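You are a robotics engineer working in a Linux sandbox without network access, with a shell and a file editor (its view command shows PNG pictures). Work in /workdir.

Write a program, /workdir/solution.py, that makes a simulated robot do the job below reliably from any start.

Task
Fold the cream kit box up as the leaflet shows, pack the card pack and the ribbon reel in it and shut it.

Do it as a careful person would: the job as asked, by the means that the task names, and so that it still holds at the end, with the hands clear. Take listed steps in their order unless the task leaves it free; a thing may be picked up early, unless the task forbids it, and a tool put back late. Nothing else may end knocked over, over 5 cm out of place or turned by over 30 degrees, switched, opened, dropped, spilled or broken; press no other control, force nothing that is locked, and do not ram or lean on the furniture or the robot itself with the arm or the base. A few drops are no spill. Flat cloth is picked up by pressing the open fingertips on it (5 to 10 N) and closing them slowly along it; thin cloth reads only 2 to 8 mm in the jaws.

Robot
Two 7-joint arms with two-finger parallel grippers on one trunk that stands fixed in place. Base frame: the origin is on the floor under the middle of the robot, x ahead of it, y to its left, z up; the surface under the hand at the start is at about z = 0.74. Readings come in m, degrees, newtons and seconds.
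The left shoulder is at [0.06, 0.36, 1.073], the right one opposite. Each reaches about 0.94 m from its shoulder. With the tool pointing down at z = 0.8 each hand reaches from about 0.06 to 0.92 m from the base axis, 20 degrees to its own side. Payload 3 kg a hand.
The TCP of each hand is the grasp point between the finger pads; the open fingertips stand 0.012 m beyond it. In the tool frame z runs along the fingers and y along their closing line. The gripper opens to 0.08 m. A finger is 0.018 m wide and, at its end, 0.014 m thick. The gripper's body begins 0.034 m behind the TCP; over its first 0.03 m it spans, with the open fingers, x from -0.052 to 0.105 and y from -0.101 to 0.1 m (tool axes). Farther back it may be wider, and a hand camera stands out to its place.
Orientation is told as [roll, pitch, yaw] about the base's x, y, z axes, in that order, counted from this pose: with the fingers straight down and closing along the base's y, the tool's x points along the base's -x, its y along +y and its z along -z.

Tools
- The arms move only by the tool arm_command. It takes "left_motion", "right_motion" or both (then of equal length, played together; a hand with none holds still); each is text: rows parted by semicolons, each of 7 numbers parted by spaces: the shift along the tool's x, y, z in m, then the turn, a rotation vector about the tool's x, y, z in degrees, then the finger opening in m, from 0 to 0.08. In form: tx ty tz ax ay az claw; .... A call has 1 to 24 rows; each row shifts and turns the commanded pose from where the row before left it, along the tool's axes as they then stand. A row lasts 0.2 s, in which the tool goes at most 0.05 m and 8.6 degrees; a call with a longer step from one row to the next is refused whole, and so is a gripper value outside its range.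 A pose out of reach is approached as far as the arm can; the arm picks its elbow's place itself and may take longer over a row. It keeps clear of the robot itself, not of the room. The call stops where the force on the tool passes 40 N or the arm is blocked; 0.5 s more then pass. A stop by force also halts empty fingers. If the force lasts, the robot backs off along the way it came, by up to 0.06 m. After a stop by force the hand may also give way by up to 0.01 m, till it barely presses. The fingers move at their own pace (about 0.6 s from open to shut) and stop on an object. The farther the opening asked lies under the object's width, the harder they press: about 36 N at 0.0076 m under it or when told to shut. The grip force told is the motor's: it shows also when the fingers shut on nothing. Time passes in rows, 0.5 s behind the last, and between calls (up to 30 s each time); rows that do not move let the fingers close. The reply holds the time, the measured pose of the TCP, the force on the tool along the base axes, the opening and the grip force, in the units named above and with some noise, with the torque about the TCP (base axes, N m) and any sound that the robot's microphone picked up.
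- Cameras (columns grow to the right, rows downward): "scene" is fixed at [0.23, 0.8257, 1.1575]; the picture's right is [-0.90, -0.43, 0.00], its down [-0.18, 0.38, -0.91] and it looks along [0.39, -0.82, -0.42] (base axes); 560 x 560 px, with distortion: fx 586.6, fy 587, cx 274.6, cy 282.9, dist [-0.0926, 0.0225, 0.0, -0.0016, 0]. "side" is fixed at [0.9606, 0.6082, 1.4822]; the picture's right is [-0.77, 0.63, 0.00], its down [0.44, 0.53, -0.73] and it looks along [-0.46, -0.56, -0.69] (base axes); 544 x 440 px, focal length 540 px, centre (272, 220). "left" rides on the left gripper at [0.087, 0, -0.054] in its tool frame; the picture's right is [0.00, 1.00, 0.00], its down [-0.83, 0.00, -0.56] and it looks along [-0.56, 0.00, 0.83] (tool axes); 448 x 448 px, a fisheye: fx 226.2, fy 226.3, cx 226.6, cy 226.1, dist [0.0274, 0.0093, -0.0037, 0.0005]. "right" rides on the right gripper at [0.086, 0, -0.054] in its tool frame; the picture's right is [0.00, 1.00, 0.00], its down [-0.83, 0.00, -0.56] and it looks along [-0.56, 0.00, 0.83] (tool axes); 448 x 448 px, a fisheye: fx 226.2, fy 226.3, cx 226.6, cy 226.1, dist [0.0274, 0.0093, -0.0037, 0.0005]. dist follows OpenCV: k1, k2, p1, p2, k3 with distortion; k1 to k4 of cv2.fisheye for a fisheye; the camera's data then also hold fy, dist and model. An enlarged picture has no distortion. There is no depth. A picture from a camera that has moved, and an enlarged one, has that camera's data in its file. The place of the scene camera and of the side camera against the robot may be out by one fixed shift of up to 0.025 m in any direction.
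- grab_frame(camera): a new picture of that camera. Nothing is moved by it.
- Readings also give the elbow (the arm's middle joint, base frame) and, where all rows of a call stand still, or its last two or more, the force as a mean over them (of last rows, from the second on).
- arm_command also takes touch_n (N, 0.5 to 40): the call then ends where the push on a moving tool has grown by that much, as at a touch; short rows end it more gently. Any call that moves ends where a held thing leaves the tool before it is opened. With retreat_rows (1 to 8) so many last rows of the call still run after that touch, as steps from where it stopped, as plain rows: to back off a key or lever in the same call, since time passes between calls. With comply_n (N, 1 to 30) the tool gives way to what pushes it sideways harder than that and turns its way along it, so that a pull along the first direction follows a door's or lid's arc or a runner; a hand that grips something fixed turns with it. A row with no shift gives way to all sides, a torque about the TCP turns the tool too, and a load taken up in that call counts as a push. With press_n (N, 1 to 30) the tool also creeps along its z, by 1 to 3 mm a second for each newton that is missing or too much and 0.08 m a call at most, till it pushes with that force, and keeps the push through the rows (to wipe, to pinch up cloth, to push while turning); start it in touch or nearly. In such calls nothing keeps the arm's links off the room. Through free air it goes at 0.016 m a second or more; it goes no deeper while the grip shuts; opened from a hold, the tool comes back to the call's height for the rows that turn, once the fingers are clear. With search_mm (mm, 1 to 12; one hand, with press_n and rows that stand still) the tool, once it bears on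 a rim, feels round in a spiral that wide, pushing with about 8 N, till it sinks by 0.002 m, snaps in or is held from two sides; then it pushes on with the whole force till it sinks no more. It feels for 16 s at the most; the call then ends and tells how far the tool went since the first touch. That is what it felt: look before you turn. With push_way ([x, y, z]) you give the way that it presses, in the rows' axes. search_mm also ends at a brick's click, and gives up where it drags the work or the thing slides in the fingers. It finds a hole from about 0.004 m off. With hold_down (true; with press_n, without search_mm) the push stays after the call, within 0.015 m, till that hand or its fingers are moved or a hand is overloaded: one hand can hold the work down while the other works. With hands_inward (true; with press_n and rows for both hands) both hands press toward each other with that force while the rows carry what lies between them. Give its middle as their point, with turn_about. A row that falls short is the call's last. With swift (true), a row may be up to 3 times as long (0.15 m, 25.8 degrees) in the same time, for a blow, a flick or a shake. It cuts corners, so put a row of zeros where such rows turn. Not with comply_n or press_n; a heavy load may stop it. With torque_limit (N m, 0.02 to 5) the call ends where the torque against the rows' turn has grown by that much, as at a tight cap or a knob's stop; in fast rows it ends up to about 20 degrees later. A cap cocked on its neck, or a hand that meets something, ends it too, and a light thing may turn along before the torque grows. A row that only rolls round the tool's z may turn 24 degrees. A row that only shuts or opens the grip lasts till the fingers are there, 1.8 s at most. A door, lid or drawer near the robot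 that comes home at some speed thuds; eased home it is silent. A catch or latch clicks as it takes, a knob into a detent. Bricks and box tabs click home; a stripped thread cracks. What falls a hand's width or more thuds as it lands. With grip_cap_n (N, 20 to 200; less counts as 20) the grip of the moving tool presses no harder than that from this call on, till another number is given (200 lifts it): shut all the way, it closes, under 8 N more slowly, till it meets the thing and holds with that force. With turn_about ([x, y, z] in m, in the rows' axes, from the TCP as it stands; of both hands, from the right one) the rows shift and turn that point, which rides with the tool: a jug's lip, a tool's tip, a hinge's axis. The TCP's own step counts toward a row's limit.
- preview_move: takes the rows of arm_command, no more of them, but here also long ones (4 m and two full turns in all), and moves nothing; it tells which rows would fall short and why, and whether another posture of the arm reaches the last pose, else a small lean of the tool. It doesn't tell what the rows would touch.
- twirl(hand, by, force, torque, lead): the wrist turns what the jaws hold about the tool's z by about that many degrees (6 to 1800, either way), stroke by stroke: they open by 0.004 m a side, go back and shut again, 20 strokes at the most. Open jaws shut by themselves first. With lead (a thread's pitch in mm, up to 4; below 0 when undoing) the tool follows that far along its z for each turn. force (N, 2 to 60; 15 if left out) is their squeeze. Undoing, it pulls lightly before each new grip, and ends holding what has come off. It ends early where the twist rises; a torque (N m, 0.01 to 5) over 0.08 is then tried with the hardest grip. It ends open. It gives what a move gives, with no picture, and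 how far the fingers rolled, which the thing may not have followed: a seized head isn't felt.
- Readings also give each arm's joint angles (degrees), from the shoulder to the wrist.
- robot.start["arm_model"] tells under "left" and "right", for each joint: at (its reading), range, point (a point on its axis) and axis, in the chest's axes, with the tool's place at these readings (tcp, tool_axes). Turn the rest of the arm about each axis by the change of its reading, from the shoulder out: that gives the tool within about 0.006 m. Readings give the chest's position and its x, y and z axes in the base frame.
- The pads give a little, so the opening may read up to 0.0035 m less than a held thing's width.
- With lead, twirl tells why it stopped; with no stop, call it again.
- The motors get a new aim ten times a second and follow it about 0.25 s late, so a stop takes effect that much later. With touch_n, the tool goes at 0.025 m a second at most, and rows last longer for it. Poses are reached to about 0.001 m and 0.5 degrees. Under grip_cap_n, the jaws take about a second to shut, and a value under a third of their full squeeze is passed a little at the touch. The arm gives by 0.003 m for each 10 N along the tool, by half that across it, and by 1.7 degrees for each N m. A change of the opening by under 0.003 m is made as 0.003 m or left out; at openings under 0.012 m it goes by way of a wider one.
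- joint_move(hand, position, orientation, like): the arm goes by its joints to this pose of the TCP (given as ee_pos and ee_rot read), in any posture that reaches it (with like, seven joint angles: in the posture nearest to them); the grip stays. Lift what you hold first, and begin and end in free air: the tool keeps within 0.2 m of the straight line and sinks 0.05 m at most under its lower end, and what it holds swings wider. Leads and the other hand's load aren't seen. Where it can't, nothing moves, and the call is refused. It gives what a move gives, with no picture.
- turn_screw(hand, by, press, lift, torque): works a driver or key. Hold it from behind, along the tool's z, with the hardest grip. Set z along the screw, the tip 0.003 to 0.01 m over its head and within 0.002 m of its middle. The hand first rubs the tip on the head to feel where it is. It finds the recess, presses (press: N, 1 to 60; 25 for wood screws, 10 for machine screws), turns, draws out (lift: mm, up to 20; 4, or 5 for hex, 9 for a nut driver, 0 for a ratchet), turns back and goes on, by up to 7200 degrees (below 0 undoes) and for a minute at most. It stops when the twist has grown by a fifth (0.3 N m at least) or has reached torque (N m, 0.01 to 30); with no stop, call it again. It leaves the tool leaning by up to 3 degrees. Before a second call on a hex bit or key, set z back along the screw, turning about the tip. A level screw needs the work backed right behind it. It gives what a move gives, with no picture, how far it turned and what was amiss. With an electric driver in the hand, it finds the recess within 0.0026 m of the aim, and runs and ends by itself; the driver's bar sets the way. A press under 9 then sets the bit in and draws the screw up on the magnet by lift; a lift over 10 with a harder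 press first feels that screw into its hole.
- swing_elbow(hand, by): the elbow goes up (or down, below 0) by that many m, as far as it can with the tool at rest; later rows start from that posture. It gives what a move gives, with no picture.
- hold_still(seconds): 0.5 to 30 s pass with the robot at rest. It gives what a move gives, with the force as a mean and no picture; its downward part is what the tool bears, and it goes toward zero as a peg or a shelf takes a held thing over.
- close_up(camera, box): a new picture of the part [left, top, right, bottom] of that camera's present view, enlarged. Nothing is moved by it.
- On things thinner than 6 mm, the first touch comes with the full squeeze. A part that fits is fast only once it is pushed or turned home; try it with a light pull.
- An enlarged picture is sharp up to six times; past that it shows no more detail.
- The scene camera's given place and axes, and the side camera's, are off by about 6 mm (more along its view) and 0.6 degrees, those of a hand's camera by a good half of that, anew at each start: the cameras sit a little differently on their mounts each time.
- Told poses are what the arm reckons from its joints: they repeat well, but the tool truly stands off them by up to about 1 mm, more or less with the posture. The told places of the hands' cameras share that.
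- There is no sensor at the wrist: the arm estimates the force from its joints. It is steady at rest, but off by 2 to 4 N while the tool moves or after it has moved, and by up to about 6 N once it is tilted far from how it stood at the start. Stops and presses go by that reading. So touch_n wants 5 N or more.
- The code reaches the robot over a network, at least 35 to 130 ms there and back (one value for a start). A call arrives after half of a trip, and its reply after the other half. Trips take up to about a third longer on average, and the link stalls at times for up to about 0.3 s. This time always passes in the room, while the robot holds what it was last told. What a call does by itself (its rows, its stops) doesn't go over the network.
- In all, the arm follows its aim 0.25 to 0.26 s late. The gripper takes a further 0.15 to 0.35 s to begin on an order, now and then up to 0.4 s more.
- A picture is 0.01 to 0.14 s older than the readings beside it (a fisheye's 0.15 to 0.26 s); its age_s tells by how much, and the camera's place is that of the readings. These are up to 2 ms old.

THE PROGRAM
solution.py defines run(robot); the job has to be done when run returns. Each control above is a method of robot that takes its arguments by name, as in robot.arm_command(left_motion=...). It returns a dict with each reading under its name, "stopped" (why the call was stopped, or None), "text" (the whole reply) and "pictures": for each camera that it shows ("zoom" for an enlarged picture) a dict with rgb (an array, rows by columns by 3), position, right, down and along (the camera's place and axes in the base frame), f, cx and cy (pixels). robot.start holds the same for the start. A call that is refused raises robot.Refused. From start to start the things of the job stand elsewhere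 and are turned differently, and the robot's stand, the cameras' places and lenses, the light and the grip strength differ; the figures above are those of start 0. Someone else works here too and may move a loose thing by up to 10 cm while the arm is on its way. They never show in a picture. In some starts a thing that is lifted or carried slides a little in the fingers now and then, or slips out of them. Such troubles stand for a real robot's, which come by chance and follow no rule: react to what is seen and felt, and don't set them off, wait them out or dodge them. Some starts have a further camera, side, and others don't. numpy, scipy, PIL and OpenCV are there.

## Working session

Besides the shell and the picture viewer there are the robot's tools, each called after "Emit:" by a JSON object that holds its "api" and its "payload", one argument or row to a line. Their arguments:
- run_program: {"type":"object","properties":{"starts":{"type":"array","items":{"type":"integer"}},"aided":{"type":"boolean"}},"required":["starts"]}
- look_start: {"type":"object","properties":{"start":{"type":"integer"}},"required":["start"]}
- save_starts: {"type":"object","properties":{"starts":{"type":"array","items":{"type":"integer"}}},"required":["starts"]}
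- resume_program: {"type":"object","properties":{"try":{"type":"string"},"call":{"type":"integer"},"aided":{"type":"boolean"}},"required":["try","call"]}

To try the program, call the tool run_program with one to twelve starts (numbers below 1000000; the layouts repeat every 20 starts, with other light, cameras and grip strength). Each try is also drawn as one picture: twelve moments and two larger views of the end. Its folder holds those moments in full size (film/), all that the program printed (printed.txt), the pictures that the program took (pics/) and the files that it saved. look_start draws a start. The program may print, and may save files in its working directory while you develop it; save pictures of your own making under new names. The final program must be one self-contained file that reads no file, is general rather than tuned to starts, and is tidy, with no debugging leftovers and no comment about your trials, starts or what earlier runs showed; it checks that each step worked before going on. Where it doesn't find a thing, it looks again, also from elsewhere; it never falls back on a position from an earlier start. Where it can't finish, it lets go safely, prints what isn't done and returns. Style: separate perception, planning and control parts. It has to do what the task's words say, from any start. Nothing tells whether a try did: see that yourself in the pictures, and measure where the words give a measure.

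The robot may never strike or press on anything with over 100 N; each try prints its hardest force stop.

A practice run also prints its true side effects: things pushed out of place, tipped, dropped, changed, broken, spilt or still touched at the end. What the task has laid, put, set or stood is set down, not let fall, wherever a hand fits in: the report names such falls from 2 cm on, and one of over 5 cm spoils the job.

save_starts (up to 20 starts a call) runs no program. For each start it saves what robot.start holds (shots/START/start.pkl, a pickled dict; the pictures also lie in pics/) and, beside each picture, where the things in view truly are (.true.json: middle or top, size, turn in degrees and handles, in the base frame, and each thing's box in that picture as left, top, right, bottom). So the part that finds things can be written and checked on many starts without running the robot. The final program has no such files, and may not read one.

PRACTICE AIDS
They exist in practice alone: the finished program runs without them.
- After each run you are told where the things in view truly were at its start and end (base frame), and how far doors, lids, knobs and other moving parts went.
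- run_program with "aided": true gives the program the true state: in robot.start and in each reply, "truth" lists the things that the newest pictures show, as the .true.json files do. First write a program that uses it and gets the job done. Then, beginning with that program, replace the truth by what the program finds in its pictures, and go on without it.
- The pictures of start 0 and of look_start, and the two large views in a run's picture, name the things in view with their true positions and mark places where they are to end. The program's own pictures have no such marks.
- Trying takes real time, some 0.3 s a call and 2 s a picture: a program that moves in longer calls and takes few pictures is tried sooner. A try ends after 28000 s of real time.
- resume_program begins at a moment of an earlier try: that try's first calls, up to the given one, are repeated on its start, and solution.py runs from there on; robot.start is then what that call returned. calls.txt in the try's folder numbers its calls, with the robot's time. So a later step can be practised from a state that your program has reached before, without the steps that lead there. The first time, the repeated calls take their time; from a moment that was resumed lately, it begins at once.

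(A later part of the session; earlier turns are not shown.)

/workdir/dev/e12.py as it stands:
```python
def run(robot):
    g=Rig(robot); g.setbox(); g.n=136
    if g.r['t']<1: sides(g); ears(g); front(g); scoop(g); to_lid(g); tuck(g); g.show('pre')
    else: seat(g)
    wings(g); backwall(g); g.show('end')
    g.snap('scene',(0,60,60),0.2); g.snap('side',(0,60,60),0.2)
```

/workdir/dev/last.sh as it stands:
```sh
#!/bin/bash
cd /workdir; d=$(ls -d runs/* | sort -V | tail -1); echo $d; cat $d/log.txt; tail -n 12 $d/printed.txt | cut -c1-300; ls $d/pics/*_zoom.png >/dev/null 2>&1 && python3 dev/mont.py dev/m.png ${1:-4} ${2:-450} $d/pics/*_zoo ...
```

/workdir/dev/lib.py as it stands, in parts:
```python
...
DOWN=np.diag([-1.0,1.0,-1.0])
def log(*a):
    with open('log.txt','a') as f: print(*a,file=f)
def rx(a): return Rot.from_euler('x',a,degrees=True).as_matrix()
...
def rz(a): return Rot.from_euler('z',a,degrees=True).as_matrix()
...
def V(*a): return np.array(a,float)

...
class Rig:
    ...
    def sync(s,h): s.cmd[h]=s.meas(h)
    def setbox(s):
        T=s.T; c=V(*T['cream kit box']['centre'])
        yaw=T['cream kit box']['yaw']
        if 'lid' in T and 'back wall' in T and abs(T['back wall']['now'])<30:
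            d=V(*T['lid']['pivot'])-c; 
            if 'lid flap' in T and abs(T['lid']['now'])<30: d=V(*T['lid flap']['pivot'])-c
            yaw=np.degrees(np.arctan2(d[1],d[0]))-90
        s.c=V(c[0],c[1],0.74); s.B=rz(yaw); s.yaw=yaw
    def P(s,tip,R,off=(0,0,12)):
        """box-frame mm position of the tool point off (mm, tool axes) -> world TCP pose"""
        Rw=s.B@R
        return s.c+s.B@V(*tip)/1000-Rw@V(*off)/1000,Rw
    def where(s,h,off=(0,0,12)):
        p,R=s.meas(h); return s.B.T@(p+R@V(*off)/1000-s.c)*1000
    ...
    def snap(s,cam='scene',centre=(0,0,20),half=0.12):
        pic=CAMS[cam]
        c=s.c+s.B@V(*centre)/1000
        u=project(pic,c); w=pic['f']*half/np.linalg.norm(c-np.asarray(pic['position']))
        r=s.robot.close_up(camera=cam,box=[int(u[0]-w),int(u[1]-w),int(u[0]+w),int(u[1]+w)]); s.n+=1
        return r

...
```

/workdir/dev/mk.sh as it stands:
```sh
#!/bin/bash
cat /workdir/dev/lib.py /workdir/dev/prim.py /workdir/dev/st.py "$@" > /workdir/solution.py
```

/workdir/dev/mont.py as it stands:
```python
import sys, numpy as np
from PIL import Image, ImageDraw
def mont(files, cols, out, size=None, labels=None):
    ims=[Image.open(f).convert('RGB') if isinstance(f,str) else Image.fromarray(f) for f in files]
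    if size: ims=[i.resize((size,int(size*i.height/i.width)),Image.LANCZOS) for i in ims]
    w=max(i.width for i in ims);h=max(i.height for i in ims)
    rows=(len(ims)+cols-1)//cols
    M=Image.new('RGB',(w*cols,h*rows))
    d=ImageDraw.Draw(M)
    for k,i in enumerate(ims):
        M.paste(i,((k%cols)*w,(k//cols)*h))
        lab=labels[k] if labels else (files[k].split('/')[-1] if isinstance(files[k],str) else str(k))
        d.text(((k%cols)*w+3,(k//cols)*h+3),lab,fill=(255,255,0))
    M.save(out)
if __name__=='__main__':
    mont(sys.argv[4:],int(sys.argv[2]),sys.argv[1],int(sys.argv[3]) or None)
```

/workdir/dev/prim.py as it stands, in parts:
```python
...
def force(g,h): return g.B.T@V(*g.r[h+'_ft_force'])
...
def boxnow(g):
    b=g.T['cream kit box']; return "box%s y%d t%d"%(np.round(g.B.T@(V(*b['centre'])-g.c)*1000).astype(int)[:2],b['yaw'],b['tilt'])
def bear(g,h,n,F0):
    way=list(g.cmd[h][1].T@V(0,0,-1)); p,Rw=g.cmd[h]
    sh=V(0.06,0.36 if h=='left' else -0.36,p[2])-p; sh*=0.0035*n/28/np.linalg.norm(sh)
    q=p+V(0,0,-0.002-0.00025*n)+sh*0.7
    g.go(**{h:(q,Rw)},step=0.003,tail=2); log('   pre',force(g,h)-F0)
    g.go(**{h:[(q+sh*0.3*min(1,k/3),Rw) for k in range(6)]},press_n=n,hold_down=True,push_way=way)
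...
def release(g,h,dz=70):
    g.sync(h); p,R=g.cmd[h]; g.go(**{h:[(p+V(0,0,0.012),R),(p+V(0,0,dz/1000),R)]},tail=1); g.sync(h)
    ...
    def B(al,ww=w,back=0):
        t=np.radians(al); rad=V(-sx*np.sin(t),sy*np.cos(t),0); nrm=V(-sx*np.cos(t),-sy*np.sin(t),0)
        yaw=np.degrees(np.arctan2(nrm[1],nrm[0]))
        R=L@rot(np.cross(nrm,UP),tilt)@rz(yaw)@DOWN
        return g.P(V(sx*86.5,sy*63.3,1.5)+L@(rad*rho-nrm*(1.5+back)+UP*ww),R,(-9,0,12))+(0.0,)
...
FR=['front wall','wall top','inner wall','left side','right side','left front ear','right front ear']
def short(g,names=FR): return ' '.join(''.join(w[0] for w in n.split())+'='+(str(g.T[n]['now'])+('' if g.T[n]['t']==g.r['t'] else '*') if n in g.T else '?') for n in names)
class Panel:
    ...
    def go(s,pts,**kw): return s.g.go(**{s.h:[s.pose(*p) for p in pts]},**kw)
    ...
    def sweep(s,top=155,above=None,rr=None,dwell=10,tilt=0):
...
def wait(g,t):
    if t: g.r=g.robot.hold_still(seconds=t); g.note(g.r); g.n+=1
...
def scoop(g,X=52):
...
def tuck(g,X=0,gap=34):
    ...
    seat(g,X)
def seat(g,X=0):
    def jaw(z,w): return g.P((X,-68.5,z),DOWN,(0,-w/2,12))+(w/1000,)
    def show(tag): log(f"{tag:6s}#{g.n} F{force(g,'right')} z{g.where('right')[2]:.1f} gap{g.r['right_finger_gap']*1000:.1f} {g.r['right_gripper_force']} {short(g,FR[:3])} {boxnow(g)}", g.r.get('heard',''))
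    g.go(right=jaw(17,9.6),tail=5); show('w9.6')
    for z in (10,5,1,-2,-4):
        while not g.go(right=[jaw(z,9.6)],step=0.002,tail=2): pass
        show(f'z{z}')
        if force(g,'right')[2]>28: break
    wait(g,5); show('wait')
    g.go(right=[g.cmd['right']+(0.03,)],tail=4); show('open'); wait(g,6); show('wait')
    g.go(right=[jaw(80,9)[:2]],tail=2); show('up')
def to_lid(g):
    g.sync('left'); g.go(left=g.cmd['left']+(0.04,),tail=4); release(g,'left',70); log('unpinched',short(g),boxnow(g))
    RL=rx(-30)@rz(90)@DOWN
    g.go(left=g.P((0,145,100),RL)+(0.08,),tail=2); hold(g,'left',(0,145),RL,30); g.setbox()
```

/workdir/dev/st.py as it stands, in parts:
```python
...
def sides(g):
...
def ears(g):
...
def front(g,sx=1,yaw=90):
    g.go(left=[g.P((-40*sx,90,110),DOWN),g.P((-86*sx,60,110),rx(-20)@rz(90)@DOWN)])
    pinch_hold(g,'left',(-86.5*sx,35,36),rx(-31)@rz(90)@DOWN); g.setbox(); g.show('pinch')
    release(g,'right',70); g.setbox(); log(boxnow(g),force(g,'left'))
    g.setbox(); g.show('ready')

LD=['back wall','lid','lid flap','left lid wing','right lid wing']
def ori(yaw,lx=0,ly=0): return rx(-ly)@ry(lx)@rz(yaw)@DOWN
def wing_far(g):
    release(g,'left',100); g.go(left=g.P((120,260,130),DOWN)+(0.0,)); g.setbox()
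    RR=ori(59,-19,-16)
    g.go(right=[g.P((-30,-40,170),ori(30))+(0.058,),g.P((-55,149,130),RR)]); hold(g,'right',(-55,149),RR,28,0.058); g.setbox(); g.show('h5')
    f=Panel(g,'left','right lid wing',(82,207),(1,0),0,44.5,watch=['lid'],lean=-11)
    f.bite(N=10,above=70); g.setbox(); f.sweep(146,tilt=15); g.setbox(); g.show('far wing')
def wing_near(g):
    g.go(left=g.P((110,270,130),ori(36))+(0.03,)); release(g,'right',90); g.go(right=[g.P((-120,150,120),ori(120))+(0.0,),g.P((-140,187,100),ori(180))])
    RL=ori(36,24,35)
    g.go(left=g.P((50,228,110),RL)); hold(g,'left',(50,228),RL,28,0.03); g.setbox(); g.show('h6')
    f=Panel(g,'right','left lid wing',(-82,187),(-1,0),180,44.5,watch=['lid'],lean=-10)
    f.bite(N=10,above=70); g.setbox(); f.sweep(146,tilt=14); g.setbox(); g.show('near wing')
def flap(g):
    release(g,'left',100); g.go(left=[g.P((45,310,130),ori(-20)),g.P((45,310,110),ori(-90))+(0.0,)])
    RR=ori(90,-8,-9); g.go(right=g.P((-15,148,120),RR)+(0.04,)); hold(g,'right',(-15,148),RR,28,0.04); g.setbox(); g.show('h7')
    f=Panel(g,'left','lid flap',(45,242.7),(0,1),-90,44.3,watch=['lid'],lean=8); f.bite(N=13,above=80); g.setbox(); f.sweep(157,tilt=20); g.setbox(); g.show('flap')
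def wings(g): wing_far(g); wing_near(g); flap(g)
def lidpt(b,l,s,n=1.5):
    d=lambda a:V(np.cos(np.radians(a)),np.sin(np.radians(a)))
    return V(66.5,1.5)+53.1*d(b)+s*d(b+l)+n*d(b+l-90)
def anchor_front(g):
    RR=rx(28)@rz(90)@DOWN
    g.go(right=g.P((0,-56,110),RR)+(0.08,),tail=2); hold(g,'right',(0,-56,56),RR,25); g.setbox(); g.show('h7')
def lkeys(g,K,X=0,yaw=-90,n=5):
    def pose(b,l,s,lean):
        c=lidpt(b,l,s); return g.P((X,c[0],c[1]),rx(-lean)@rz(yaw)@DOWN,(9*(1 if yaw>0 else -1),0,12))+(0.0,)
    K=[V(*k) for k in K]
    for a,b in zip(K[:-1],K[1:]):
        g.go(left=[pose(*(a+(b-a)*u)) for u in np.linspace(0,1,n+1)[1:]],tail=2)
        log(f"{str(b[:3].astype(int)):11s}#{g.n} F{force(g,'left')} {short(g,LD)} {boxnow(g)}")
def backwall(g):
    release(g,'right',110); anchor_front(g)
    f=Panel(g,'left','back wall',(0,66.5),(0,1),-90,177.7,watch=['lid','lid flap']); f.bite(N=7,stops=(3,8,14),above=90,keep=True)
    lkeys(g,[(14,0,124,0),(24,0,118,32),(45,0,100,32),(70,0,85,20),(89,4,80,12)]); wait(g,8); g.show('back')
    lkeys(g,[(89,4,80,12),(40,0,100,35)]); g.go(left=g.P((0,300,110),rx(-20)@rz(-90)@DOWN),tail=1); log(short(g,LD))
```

```bash
cd /workdir; dev/last.sh 2 600
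```

```text
runs/037_start16
w9.6  #137 F[ 0.7  5.4 -0.7] z17.6 gap10.4 3.7 fw=90.5 wt=55.9 iw=121.4 box[0 0] y5 t0 
   stopped stopped in row 6 (right hand): the held thing left the tool; the comma
z10   #139 F[-5.7 -0.4  6.8] z12.6 gap10.1 3.0 fw=90.5 wt=58.2 iw=119.8 box[0 0] y5 t0 
z5    #140 F[-7.2 -1.2 17. ] z12.3 gap10.1 3.3 fw=90.4 wt=59.7 iw=118.5 box[0 0] y5 t0 
z1    #141 F[-10.2  -2.1  23.1] z11.5 gap10.4 4.3 fw=90.0 wt=67.3 iw=111.1 box[0 0] y5 t0 
z-2   #142 F[-13.5  -4.   30.8] z11.2 gap10.7 5.4 fw=89.8 wt=69.6 iw=108.7 box[0 0] y5 t0 
wait  #143 F[-12.   -3.6  30.4] z11.2 gap10.7 4.7 fw=89.8 wt=69.6 iw=108.7 box[0 0] y5 t0 
open  #144 F[-0.7  1.9  0.8] z12.5 gap29.9 0.7 fw=89.1 wt=58.3 iw=107.5 box[0 0] y5 t0 
wait  #145 F[-0.9  1.9  0.9] z12.5 gap29.9 0.5 fw=89.1 wt=58.3 iw=107.5 box[0 0] y5 t0 
up    #146 F[ 0.1 -0.4 -1.1] z79.6 gap29.9 0.1 fw=52.1 wt=37.3 iw=73.8 box[0 0] y5 t0 
   pre [ 1.1  0.9 10.5]
hold right [-55.5 147.7   9. ] F[-1.4 -1.4 27.5] tare[ 1.3  0.8 -0.6] box[ 0 -1] y5 t0
h5         #153 t=365 R [-54.9 148.9   9. ] e[0. 0. 0.] F[-0.2 -0.6 26.9] box[0 0 2] y5 t0
--- bite right lid wing
in     #156 uz=[44.4  0.9] F[ 9.1 -0.7] rlw=0.3 l=0.2 box[0 0] y5 t0
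up8    #157 uz=[43.3  6.2] F[ 7.8 -0.5] rlw=3.2 l=0.2 box[0 1] y5 t1
up17   #158 uz=[42.8 12.8] F[ 8.  -1.3] rlw=5.6 l=0.2 box[0 1] y5 t2
up30   #159 uz=[40.2 22.2] F[12.2 -0.5] rlw=11.2 l=0.2 box[0 1] y5 t3
up50   #160 uz=[29.4 32.7] F[4.7 0.4] rlw=43.7 l=0.2 box[0 1] y6 t0
rel    #161 uz=[52.3 37.2] F[-0.9 -1.8] rlw=17.5 l=0.2 box[0 1] y6 t0
--- sweep right lid wing
90     #163 uz=[ 3.3 34.6] F[ 4.  -1.3] rlw=70.1 l=0.2 box[0 0] y6 t7
o146   #165 uz=[-26.4  22.8] F[0.9 2.3] rlw=144.0 l=0.1 box[1 1] y6 t0
rel    #166 uz=[34.5 34.2] F[-1.2  0.3] rlw=85.6 l=0.1 box[1 1] y6 t0
far wing   #167 t=400 L [125.1 205.8  89.8] e[0.1 0.2 0.4] F[ 0.5  1.4 -0.9] box[0 0 2] y6 t0
   pre [-2.5  0.1  9.9]
hold left [ 49.8 229.   12.6] F[-4.8 -1.5 26.2] tare[-0.   2.9  0.4] box[-1 -2] y6 t0
h6         #175 t=415 L [ 51.9 230.7  12.6] e[0. 0. 0.] F[-4.8  1.4 26.6] box[0 0 2] y6 t0
--- bite left lid wing
in     #178 uz=[44.8  0.4] F[10.5  3.8] llw=-0.0 l=-0.0 box[0 0] y6 t0
up8    #179 uz=[43.5  4.3] F[ 7.7 -1.8] llw=3.1 l=-0.1 box[2 0] y6 t0
up17   #180 uz=[42.4  9.6] F[ 8.9 -3.2] llw=9.7 l=-0.1 box[3 0] y7 t0
up30   #181 uz=[39.6 17.9] F[ 9.8 -0.7] llw=21.0 l=-0.4 box[ 4 -1] y7 t0
up50   #182 uz=[30.8 30.8] F[8.1 1.8] llw=41.5 l=-0.0 box[ 4 -1] y7 t0
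rel    #183 uz=[51.8 35.1] F[-0.3 -0.5] llw=16.6 l=-0.0 box[ 4 -1] y7 t0
--- sweep left lid wing
90     #185 uz=[ 3.6 33.2] F[4.4 1.1] llw=86.2 l=-0.0 box[0 0] y7 t0
o146   #187 uz=[-26.2  22.3] F[-1.   3.6] llw=144.1 l=-0.0 box[0 0] y7 t0
rel    #188 uz=[35. 34.] F[-2.2  0.4] llw=85.7 l=-0.0 box[0 0] y7 t0
near wing  #189 t=451 R [-125.8  187.6   88.5] e[-0.6  0.6 -0.9] F[-1.2  0.1  2. ] box[0 0 2] y7 t0
   pre [-0.8  1.8 11.4]
hold right [-16.4 148.7   6.2] F[-3.1  0.1 29. ] tare[ 0.8 -0.9 -0.5] box[-1  2] y7 t0
h7         #196 t=466 R [-15.  146.7   6.2] e[0. 0. 0.] F[-2.3 -0.8 28.5] box[0 0 2] y7 t0
--- bite lid flap
in     #201 uz=[42.   0.4] F[12.1  3.6] lf=-0.0 l=0.2 box[ 0 -1] y7 t0
up8    #202 uz=[39.4  4.4] F[ 7.4 -1.1] lf=2.6 l=0.2 box[-2 -3] y6 t0
up17   #203 uz=[37.6 10.5] F[ 8.  -1.9] lf=10.3 l=0.2 box[-3 -3] y6 t0
up30   #204 uz=[33.6 18.8] F[11.2 -0.3] lf=21.5 l=0.2 box[-3 -4] y5 t0
up50   #205 uz=[26.1 30. ] F[11.4  4.7] lf=39.2 l=0.2 box[-4 -3] y5 t0
rel    #206 uz=[50.3 34.5] F[-0.4 -0.8] lf=15.0 l=0.2 box[-4 -3] y5 t0
--- sweep lid flap
90     #208 uz=[ 1.4 33.8] F[ 5.1 -0.3] lf=88.1 l=0.2 box[0 0] y5 t0
o157   #210 uz=[-30.1  17.2] F[1.8 2. ] lf=155.1 l=0.2 box[0 0] y5 t0
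rel    #211 uz=[34.  33.4] F[ 0.8 -0.7] lf=92.6 l=0.2 box[0 0] y5 t0
flap       #212 t=504 L [ 44.1 285.8  88.8] e[-0.8  0.3  0.7] F[-0.7  2.  -1. ] box[0 0 2] y5 t0
   pre [ 0.7  4.2 11.8]
hold right [ -1.3 -56.4  59.3] F[-0.7  3.1 24. ] tare[ 1.5 -0.8 -0.3] box[-1 -1] y5 t0
h7         #218 t=514 R [ -0.5 -55.5  59.3] e[0. 0. 0.] F[ 0.8  2.2 23.7] box[0 0 2] y5 t0
--- bite back wall
in     #221 uz=[176.6   0.2] F[6.7 3.6] bw=-0.6* l=0.2 lf=95.5 box[0 0] y5 t0
up3    #222 uz=[176.2   7.2] F[ 8.9 -0.1] bw=-0.6* l=2.1 lf=94.6 box[0 0] y5 t0
up8    #223 uz=[174.8  23. ] F[ 5.5 -1.1] bw=-0.6* l=4.6 lf=94.6 box[0 0] y5 t0
up14   #224 uz=[171.   40.8] F[ 6.  -1.3] bw=-0.6* l=9.2 lf=94.6 box[0 0] y5 t0
[ 24   0 118]#225 F[-1.4  7.7 -0.9] bw=-0.6* l=17.4 lf=93.9 llw=85.7 rlw=70.3 box[0 0] y5 t0
[ 45   0 100]#226 F[-0.3  4.2  1.8] bw=-0.6* l=61.5 lf=93.2 llw=85.7 rlw=70.3 box[0 0] y5 t0
[70  0 85] #227 F[-0.7  1.9  0.4] bw=5.3 l=85.9 lf=93.2 llw=85.7 rlw=70.3 box[0 0] y5 t0
[89  4 80] #228 F[-1.7 -1.  -1.5] bw=-0.0 l=40.5 lf=93.1 llw=85.7 rlw=70.3* box[0 0] y5 t0
back       #229 t=542 L [ -0.4  73.9 131.6] e[-0.5  0.4 -1.1] F[-1.8 -0.9 -1.4] box[0 0 1] y5 t0
[ 40   0 100]#230 F[-0.2  0.8 -1.1] bw=-0.0 l=27.2 lf=91.7 llw=85.6 rlw=70.3 box[0 0] y5 t0
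bw=-0.0 l=29.4 lf=77.3 llw=85.6 rlw=70.3*
end        #231 t=545 L [ -0.2 299.8 109. ] e[-0.2 -0.2 -1. ] F[-1.3  0.7 -0.8] box[0 0 1] y5 t0
```

```bash
cd /workdir; tail -22 runs/035*/log.txt | cut -c1-170; echo; tail -14 runs/034*/log.txt | cut -c1-170; grep -n "" runs/037*/calls.txt | sed -n '136,148p' | cut -c1-330
```

```text
   pre [ 2.3 -2.5 17.9]
hold left [  0.4 144.7   7.3] F[ 0.4 -4.6 31.8] tare[-0.7  2.5 -1. ] box[0 0] y5 t0
[60  9 33] #126 F[-0.  -0.5 -1. ] gap34 fw=61.9 wt=5.1 iw=34.0 ls=88.5* rs=86.3* lfe=86.8 rfe=86.4 box[0 0] y5 t0
[84 11 40] #127 F[ 0.9 -0.3 -0.1] gap34 fw=83.9 wt=8.4 iw=42.7 ls=88.5* rs=86.3* lfe=89.0 rfe=88.8 box[0 0] y5 t0
[86 18 62] #128 F[-1.3 -0.8  2.2] gap34 fw=84.0 wt=14.6 iw=66.1 ls=88.5* rs=86.3* lfe=89.0 rfe=88.8 box[0 0] y5 t0
z60      #129 F[-0.4 -2.2  2.5] z61.1 gap33.5 0.1 fw=90.5 wt=15.1 iw=76.6 ls=87.6 rs=86.3* lfe=90.1 rfe=90.1 box[0 0] y5 t0 
z50      #130 F[-0.4 -1.1  5.7] z51.4 gap33.5 0.0 fw=90.5 wt=15.6 iw=94.7 ls=87.6 rs=86.0 lfe=90.0 rfe=90.1 box[0 0] y5 t0 
z40      #131 F[-0.1 -0.3  3.8] z41.0 gap33.8 0.1 fw=89.7 wt=14.2 iw=112.9 ls=87.6 rs=86.0 lfe=89.6 rfe=89.6 box[0 0] y5 t0 
z30      #132 F[-1.1  1.6  2. ] z30.5 gap33.8 0.7 fw=89.3 wt=12.6 iw=125.2 ls=87.6 rs=86.4 lfe=89.6 rfe=89.5 box[0 0] y5 t0 
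z19      #133 F[ 0.6 -0.2  2.6] z20.0 gap33.8 1.1 fw=90.4 wt=14.9 iw=130.7 ls=87.6 rs=86.9 lfe=90.0 rfe=89.9 box[0 0] y5 t0 
w26      #134 F[0.7 4.5 0.6] z18.6 gap27.0 3.9 fw=90.4 wt=23.3 iw=129.3 ls=87.8 rs=87.2 lfe=89.9 rfe=89.9 box[0 0] y5 t0 
w18      #135 F[ 2.   5.9 -0.2] z18.4 gap18.7 4.4 fw=90.4 wt=38.1 iw=125.9 ls=88.1 rs=87.6 lfe=89.9 rfe=89.9 box[0 0] y5 t0 
w12      #136 F[-0.5  4.4 -2. ] z18.1 gap13.0 5.3 fw=90.5 wt=49.6 iw=123.3 ls=88.3 rs=87.9 lfe=89.9 rfe=89.9 box[0 0] y5 t0 
shut     #137 F[2.5 6.2 0. ] z18.1 gap8.6 35.4 fw=90.5 wt=57.5 iw=121.9 ls=88.4 rs=88.0 lfe=90.0 rfe=90.0 box[0 0] y5 t0 
z15      #138 F[0.1 4.1 2.1] z16.1 gap8.6 34.7 fw=90.5 wt=58.3 iw=121.1 ls=88.4 rs=88.0 lfe=90.0 rfe=90.0 box[0 0] y5 t1 
z12      #139 F[-3.4  2.4  9.4] z16.0 gap8.6 34.8 fw=90.5 wt=58.8 iw=120.6 ls=88.4 rs=88.0 lfe=90.0 rfe=90.0 box[0 0] y5 t1 
z9       #140 F[-5.8  1.  17.3] z16.0 gap8.6 35.3 fw=90.5 wt=59.3 iw=120.2 ls=88.4 rs=88.0 lfe=90.0 rfe=90.0 box[0 0] y5 t1 
z6       #141 F[-8.2 -0.3 23.2] z15.9 gap8.6 35.5 fw=90.5 wt=59.6 iw=119.9 ls=88.4 rs=88.0 lfe=90.0 rfe=90.0 box[0 0] y5 t0 
wait     #142 F[-7.1 -0.2 22.6] z15.7 gap8.6 34.8 fw=90.5 wt=60.3 iw=119.3 ls=88.4 rs=88.0 lfe=90.0 rfe=90.0 box[0 0] y5 t0 
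open     #143 F[-0.4  1.7 -0.2] z16.1 gap29.9 0.6 fw=89.4 wt=50.6 iw=114.0 ls=88.4 rs=88.0 lfe=89.6 rfe=89.5 box[0 0] y5 t0 
up       #144 F[ 0.3 -0.2 -0.7] z79.9 gap29.9 0.1 fw=52.1 wt=32.4 iw=73.8 ls=88.4* rs=88.0* lfe=86.1 rfe=86.4 box[0 0] y5 t0 
tuck       #144 t=342 R [ -0.2 -65.3  79.9] e[-0.2  0.2 -0.1] F[ 0.3 -0.2 -0.7] box[0 0 2] y5 t0

up30   #24 uz=[42.6 25.1] F[12.4  3. ] rs=29.2 box[-2 -1] y3 t0
up50   #25 uz=[31.6 39.3] F[8.8 5.5] rs=48.9 box[-2 -1] y3 t0
rel    #26 uz=[59.4 43. ] F[-0.7  0.9] rs=20.8 box[-2 -1] y3 t0
right side #27 t=47 R [162.9 -98.2  79. ] e[-0.  -0.5 -1. ] F[-1.1  1.7  1.9] box[0 0 1] y3 t0
--- bite left side
in     #33 uz=[51.7 -0.3] F[11.9  8.7] ls=0.1 box[0 0] y3 t0
up8    #34 uz=[50.4  4. ] F[ 7.  -1.6] ls=4.5 box[1 0] y3 t0
up17   #35 uz=[47.6 10.4] F[ 8.4 -2.3] ls=11.9 box[2 0] y4 t0
up30   #36 uz=[43.9 20.6] F[11.4  0.7] ls=23.2 box[3 1] y4 t0
up50   #37 uz=[33.4 36. ] F[15.1  7.4] ls=43.4 box[3 1] y4 t0
rel    #38 uz=[60.  39.7] F[ 0.6 -1.7] ls=17.3 box[3 1] y4 t0
left side  #39 t=67 R [-164.9  -99.4   78.8] e[-0.6 -0.6 -1.2] F[ 0.6  0.8 -0.5] box[0 0 1] y4 t0
ABORT stopped in row 2 (left hand): the force on the tool passed its limit at 40 N (the readings are from after the stop); the commanded pose is now the measured one [6.6
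abort      #43 t=71 L [  0.7 154.2   8.4] e[ 4.  -2.4 -2. ] F[-1.1  3.6  0.8] R [-162.5 -100.2   79. ] e[ 0.4 -0.7 -1. ] F[-0.3 -1.3 -0.7] box[0 0 2] y4 t0
136:136 324.7 s arm_command
137:137 326.4 s arm_command
138:138 328.4 s arm_command
139:139 329.7 s arm_command
140:140 331.3 s arm_command
141:141 332.7 s arm_command
142:142 334.0 s arm_command
143:143 339.6 s hold_still
144:144 342.8 s arm_command
145:145 349.3 s hold_still
146:146 350.9 s arm_command
147:147 352.5 s arm_command
148:148 355.4 s arm_command
```

View /workdir/dev/m.png

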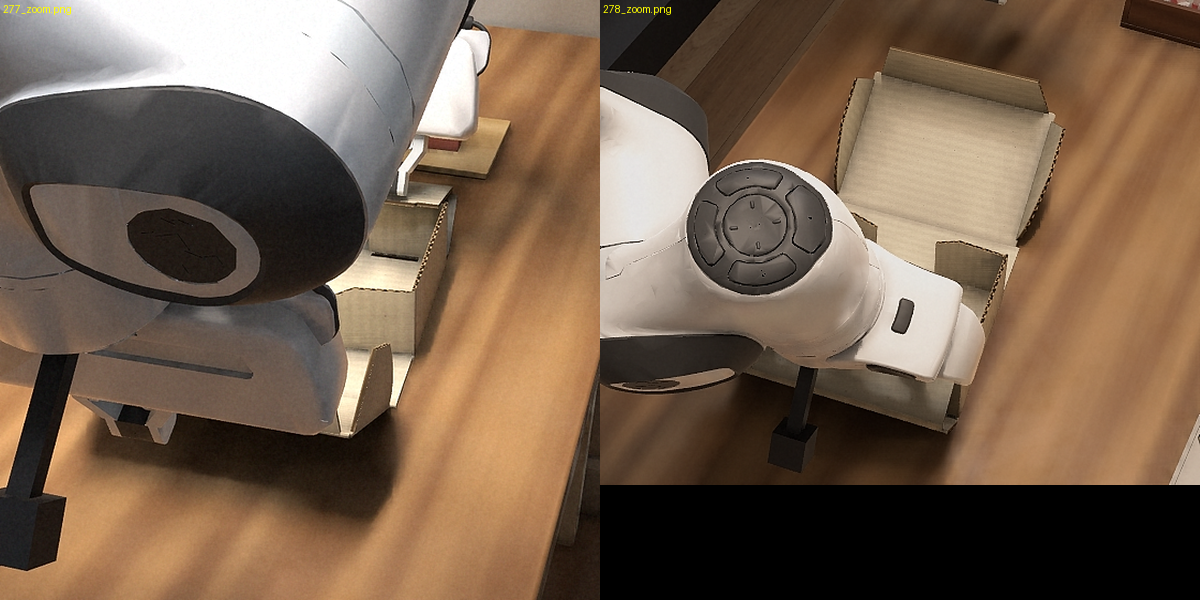

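```bash
cd /workdir; python3 - <<'E'
s=open('dev/prim.py').read()
i=s.index('def seat(g,X=0):'); j=s.index('def to_lid')
new='''def seat(g,X=0,w=8.4):
    def jaw(z,w): return g.P((X,-68.5,z),DOWN,(0,-w/2,12))+(w/1000,)
    def show(tag): log(f"{tag:6s}#{g.n} F{force(g,'right')} z{g.where('right')[2]:.1f} gap{g.r['right_finger_gap']*1000:.1f} {g.r['right_gripper_force']} {short(g,FR[:3])} {boxnow(g)}", g.r.get('heard',''))
    g.go(right=jaw(17,w),tail=5); show('w')
    for z in (10,5,1,-2):
        while not g.go(right=[jaw(z,w)],step=0.002,tail=2): pass
        show(f'z{z}')
        if force(g,'right')[2]>26 or g.r.get('heard'): break
    wait(g,5); show('wait')
    g.go(right=[g.cmd['right']+(0.03,)],tail=4); show('open')
    g.sync('right'); g.go(right=[jaw(80,9)[:2]],tail=2); show('up')
'''
open('dev/prim.py','w').write(s[:i]+new+s[j:])
s=open('dev/st.py').read()
s=s.replace('f.sweep(146,tilt=15)','f.sweep(151,tilt=15)').replace('f.sweep(146,tilt=14)','f.sweep(151,tilt=14)')
s=s.replace("g.show('h6')","g.show('h6',['right lid wing'])").replace("g.show('near wing')","g.show('near wing',['right lid wing'])").replace("g.setbox(); g.show('h7')\n    f=Panel","g.setbox(); g.show('h7',['right lid wing'])\n    f=Panel")
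i=s.index('def backwall(g):')
new='''def anchor_bar(g,Y=-20,lean=15):
    RR=ori(90,0,-lean); g.go(right=g.P((0,Y,110),RR)+(0.0,),tail=2)
    z=54.5-46*np.cos(np.radians(lean))+18*np.sin(np.radians(lean))
    g.go(right=g.P((0,Y,z+12),RR),tail=2); F0=force(g,'right')
    g.go(right=g.P((0,Y,z-8),RR),touch_n=6); log('touch',z,g.where('right'),force(g,'right')-F0); g.sync('right')
    bear(g,'right',25,F0); log('bar',g.where('right'),force(g,'right')-F0,boxnow(g)); g.setbox(); g.show('anchor')
def backwall(g):
    release(g,'right',110); anchor_bar(g)
    def pose(b,l,out=0,z=26):
        c=lidpt(b,l,123.1+out,0); t=np.radians(b+l+93)
        return g.P((0,c[0]+z*np.cos(t),c[1]+z*np.sin(t)),rx((b+l)*0.75)@DOWN)
    g.go(left=[g.P((20,270,120),ori(-45)),pose(0,0,0,90)+(0.03,)],tail=2); g.go(left=pose(0,0),tail=1); g.go(left=pose(0,0)+(0.0,),tail=5)
    log('pinched',g.r['left_finger_gap'],force(g,'left'),short(g,LD))
    b0=0
    for b1 in (10,20,32,45):
        g.go(left=[pose(b,min(8,0.7*b),min(1.5,b/5)) for b in np.linspace(b0,b1,6)[1:]],tail=2); b0=b1
        log(f"b{b1} #{g.n} F{force(g,'left')} {short(g,LD)} {boxnow(g)}")
    wait(g,4)
    g.go(left=[pose(b,2,0) for b in np.linspace(45,16,8)[1:]],tail=2); log(f"down #{g.n} F{force(g,'left')} {short(g,LD)} {boxnow(g)}")
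    g.go(left=g.cmd['left']+(0.04,),tail=4); g.go(left=pose(16,2,0,90),tail=1); log(f"free #{g.n} {short(g,LD)} {boxnow(g)}")
    g.go(left=[g.P((0,290,150),ori(-45))+(0.0,),g.P((0,290,130),ori(-90,0,25)),g.P((0,270,45),ori(-90,0,25))]); g.show('behind')
    lkeys(g,[(14,0,135,25),(24,0,118,32),(45,0,100,32),(70,0,85,20),(89,4,80,12)]); wait(g,8); g.show('back')
    lkeys(g,[(89,4,80,12),(90,28,80,12)]); wait(g,3)
    lkeys(g,[(90,28,80,12),(40,5,100,35)]); g.go(left=g.P((0,300,130),rx(-20)@rz(-90)@DOWN),tail=1); log(short(g,LD)); g.show('lid up')
def pack(g):
    release(g,'right',110); g.setbox()
    for name,w,at,yaw in (('card pack',55,(24,3.5),90),('ribbon reel',52,(-36,3.5),0)):
        t=g.T[name]; c=V(*t['centre']); R=rz((t['yaw']+90+90)%180-90)@DOWN
        g.go(right=(V(c[0],c[1],0.87),R,0.08),tail=1); g.go(right=(V(c[0],c[1],0.766),R),tail=1); g.go(right=g.cmd['right']+((w-8)/1000,),tail=5)
        g.go(right=(V(c[0],c[1],0.87),R),tail=1); log(name,g.r['right_finger_gap'],force(g,'right'))
        g.go(right=g.P((*at,100),ori(yaw)),tail=1); g.go(right=g.P((*at,20),ori(yaw)),tail=2); F0=force(g,'right')
        g.go(right=g.P((*at,6),ori(yaw)),touch_n=5); log('down',g.where('right'),force(g,'right')-F0); g.sync('right')
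        g.go(right=g.cmd['right']+((w+8)/1000,),tail=5); release(g,'right',100); log(g.B.T@(V(*g.T[name]['centre'])-g.c)*1000,boxnow(g)); g.setbox(); g.show('packed')
def shut(g):
    anchor_front(g)
    lkeys(g,[(35,5,110,35),(45,8,100,32),(70,10,80,20),(90,20,70,12),(90,36,70,12),(90,45,70,12),(90,55,70,12),(90,65,75,12),(90,72,80,12),(90,77,80,12)])
    g.snap('scene',(0,0,60),0.14); g.snap('side',(0,0,60),0.14)
    g.sync('right'); p,R=g.cmd['right']; g.go(right=[(p+V(0,0,0.002),R),(p+g.B@V(0,-0.05,0.01),R)],step=0.01,tail=1); g.go(right=g.P((0,-200,150),ori(90)))
    lkeys(g,[(90,77,80,12),(90,84,85,6),(90,90,90,0),(90,92,90,0)]); wait(g,10); log(short(g,LD),g.r.get('heard'))
    release(g,'left',100); log(short(g,LD)); wait(g,10); log(short(g,LD)); g.go(left=g.P((0,300,200),ori(-90)))
'''
open('dev/st.py','w').write(s[:i]+new)
open('dev/e12.py','w').write('''def run(robot):
    g=Rig(robot); g.setbox(); g.n=136
    if g.r['t']<1: sides(g); ears(g); front(g); scoop(g); to_lid(g); tuck(g); g.show('pre')
    else: seat(g)
    for n,c,y in (('card pack',(0.539,-0.259,0.756),-85),('ribbon reel',(0.669,-0.255,0.756),-88)): g.T.setdefault(n,dict(centre=c,yaw=y,t=0))
    wings(g); backwall(g); pack(g); shut(g); g.show('end')
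    g.snap('scene',(0,0,50),0.14); g.snap('side',(0,0,50),0.14)
''')
E
dev/mk.sh dev/e12.py; time python3 dev/dry.py 16 | tail -14
```

```text
h5           t=330 hands(49, 'stalk', 'bar') arms(87, 'w6', 'pilot') lim(33, 'r', 6) err0
far wing     t=364 hands(41, 'cam', 'block') arms(80, 'w6', 'pilot') lim(52, 'l', 2) err0
h6           t=378 hands(36, 'cam', 'bar') arms(37, 'fore2', 'l7') lim(34, 'r', 6) err0
near wing    t=412 hands(30, 'cam', 'cam') arms(81, 'cam', 'l7') lim(41, 'r', 2) err0
h7           t=426 hands(32, 'bar', 'bar') arms(37, 'w6', 'pilot') lim(37, 'l', 4) err0
flap         t=461 hands(35, 'bar', 'block') arms(45, 'w6', 'l7') lim(40, 'l', 4) err0
anchor       t=470 hands(59, 'block', 'block') arms(94, 'w6', 'l7') lim(48, 'r', 2) err0
behind       t=496 hands(29, 'bar', 'pilot') arms(19, 'bar', 'l7') lim(27, 'l', 4) err0
back         t=512 hands(48, 'block', 'pilot') arms(61, 'block', 'l7') lim(33, 'l', 4) err0
lid up       t=520 hands(28, 'block', 'pilot') arms(26, 'block', 'l7') lim(29, 'l', 4) err0
packed       t=537 hands(999,) arms(194, 'w6', 'l7') lim(35, 'r', 4) err0
packed       t=552 hands(999,) arms(170, 'w6', 'bar') lim(52, 'r', 4) err0
h7           t=561 hands(999,) arms(194, 'w6', 'bar') lim(44, 'r', 4) err0
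end          t=611 hands(1, 'block', 'block') arms(55, 'block', 'l7') lim(30, 'l', 4) err0
real	0m7.888s
user	0m7.920s
sys	0m0.062s
```

```bash
cd /workdir; sed -i 's/def anchor_bar(g,Y=-20,lean=15)/def anchor_bar(g,Y=-5,lean=28)/; s/rx((b+l)\*0.75)@DOWN/rx((b+l)*0.66)@DOWN/; s/(89,4,80,12),(90,28,80,12)/(89,4,80,12),(90,26,78,6)/; s/\[(90,28,80,12),(40,5,100,35)\]/[(90,26,78,6),(85,4,80,12),(40,5,100,35)]/' dev/st.py
sed -i 's/(90,45,70,12),(90,55,70,12),(90,65,75,12),(90,72,80,12),(90,77,80,12)\])/(90,45,65,14),(90,55,60,16),(90,65,58,18),(90,72,58,18),(90,77,58,18)])/; s/\[(90,77,80,12),(90,84,85,6)/[(90,77,58,18),(90,84,85,6)/' dev/st.py; dev/mk.sh dev/e12.py; python3 dev/dry.py 16 | tail -8
```

```text
anchor       t=469 hands(59, 'block', 'block') arms(94, 'w6', 'l7') lim(43, 'r', 6) err0
behind       t=496 hands(54, 'bar', 'block') arms(51, 'bar', 'l7') lim(27, 'l', 4) err0
back         t=511 hands(53, 'f-1', 'block') arms(82, 'block', 'l7') lim(33, 'l', 4) err0
lid up       t=521 hands(40, 'f-1', 'block') arms(43, 'block', 'l7') lim(29, 'l', 4) err0
packed       t=538 hands(999,) arms(194, 'w6', 'l7') lim(34, 'r', 4) err0
packed       t=554 hands(999,) arms(170, 'w6', 'bar') lim(52, 'r', 4) err0
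h7           t=562 hands(999,) arms(194, 'w6', 'bar') lim(44, 'r', 4) err0
end          t=612 hands(25, 'block', 'block') arms(83, 'block', 'l7') lim(30, 'l', 4) err0
```

```bash
cd /workdir; sed -i 's/def anchor_bar(g,Y=-5,lean=28)/def anchor_bar(g,Y=3,lean=28)/' dev/st.py; dev/mk.sh dev/e12.py; python3 dev/dry.py 16 | tail -8 | head -4
```

```text
anchor       t=469 hands(59, 'block', 'block') arms(94, 'w6', 'l7') lim(43, 'r', 6) err0
behind       t=496 hands(47, 'bar', 'block') arms(44, 'bar', 'l7') lim(27, 'l', 4) err0
back         t=511 hands(47, 'f-1', 'block') arms(75, 'block', 'l7') lim(33, 'l', 4) err0
lid up       t=521 hands(33, 'f-1', 'block') arms(36, 'block', 'l7') lim(29, 'l', 4) err0
```

Emit:
{"api": "resume_program", "payload": {
  "try": "035_start16",
  "call": 136,
  "aided": true
}}

```text
start 16: the program ran to its end; ended at 660 s after 147 calls; force stops 0; side effects: none; picture: runs/038_start16/film.png
truly, at the start (base frame, m): cream kit box middle [0.537, 0.017, 0.741], turned 4.0 degrees; card pack middle [0.539, -0.259, 0.756], turned -85.0 degrees; cream kit box inside top [0.536, 0.019, 0.743], turned 4.0 degrees; ribbon reel middle [0.669, -0.255, 0.756], turned -88.0 degrees; cream kit box right back ear middle [0.643, 0.117, 0.741], turned to 0.0 degrees (shut 90.0, open 0.0); cream kit box right lid wing middle [0.625, 0.208, 0.741], turned to 0.0 degrees (shut 90.0, open 0.0); cream kit box right side middle [0.649, 0.025, 0.741], turned to -0.0 degrees (shut 90.0, open 0.0); cream kit box back wall middle [0.53, 0.11, 0.741], turned to -0.0 degrees (shut 90.0, open 0.0); cream kit box lid middle [0.524, 0.198, 0.741], turned to -0.0 degrees (shut 90.0, open 0.0); leaflet middle [0.888, -0.013, 0.873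], turned -93.0 degrees; cream kit box right front ear middle [0.656, -0.067, 0.741], turned to -0.0 degrees (shut 90.0, open 0.0); cream kit box lid flap middle [0.519, 0.281, 0.741], turned to 0.0 degrees (shut 90.0, open 0.0); goods board middle [0.609, -0.257, 0.744], turned -88.0 degrees; cream kit box left back ear middle [0.417, 0.102, 0.741], turned to 0.0 degrees (shut 90.0, open 0.0); cream kit box front wall middle [0.543, -0.076, 0.741], turned to -0.0 degrees (shut 90.0, open 0.0); cream kit box left lid wing middle [0.423, 0.194, 0.741], turned to 0.0 degrees (shut 90.0, open 0.0)
truly, at the end (base frame, m): cream kit box middle [0.537, 0.012, 0.741], turned 5.0 degrees; card pack middle [0.561, 0.007, 0.751], turned 3.0 degrees; cream kit box inside top [0.537, 0.013, 0.743], turned 5.0 degrees; ribbon reel middle [0.501, 0.008, 0.751], turned -85.0 degrees; cream kit box lid flap middle [0.521, 0.202, 0.846], turned to 92.6 degrees (shut 90.0, open 0.0); cream kit box wall top middle [0.542, -0.052, 0.795], turned to 78.6 degrees (shut 90.0, open 0.0); goods board middle [0.609, -0.257, 0.744], turned -88.0 degrees; cream kit box front wall middle [0.543, -0.055, 0.768], turned to 89.6 degrees (shut 90.0, open 0.0); cream kit box inner wall middle [0.542, -0.048, 0.77], turned to 100.5 degrees (shut 90.0, open 0.0); cream kit box right front ear middle [0.6, -0.047, 0.769], turned to 89.6 degrees (shut 90.0, open 0.0); cream kit box lid middle [0.523, 0.175, 0.789], turned to 40.0 degrees (shut 90.0, open 0.0); cream kit box left lid wing middle [0.442, 0.156, 0.805], turned to 87.7 degrees (shut 90.0, open 0.0); cream kit box right lid wing middle [0.608, 0.17, 0.805], turned to 84.0 degrees (shut 90.0, open 0.0); cream kit box left side middle [0.45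, 0.004, 0.768], turned to 88.7 degrees (shut 90.0, open 0.0); cream kit box right side middle [0.624, 0.019, 0.768], turned to 88.8 degrees (shut 90.0, open 0.0); cream kit box back wall middle [0.529, 0.105, 0.743], turned to 4.3 degrees (shut 90.0, open 0.0)
truly, parts that move: cream kit box right back ear turns from 90 (shut) to 0 (open) degrees: 0 at the start, 0 to 88.1 on the way, 85.5 at the end; cream kit box right lid wing turns from 90 (shut) to 0 (open) degrees: 0 at the start, 0 to 150 on the way, 84 at the end; cream kit box right side turns from 90 (shut) to 0 (open) degrees: -0 at the start, -0 to 88.8 on the way, 88.8 at the end; cream kit box back wall turns from 90 (shut) to 0 (open) degrees: -0 at the start, -3.2 to 27.4 on the way, 4.3 at the end; cream kit box lid turns from 90 (shut) to 0 (open) degrees: -0 at the start, -0.3 to 91.6 on the way, 40 at the end; cream kit box right front ear turns from 90 (shut) to 0 (open) degrees: -0 at the start, -0 to 90.7 on the way, 89.6 at the end; cream kit box lid flap turns from 90 (shut) to 0 (open) degrees: 0 at the start, 0 to 154.8 on the way, 92.6 at the end; cream kit box left back ear turns from 90 (shut) to 0 (open) degrees: 0 at the start, 0 to 91.8 on the way, 85.5 at the end
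```

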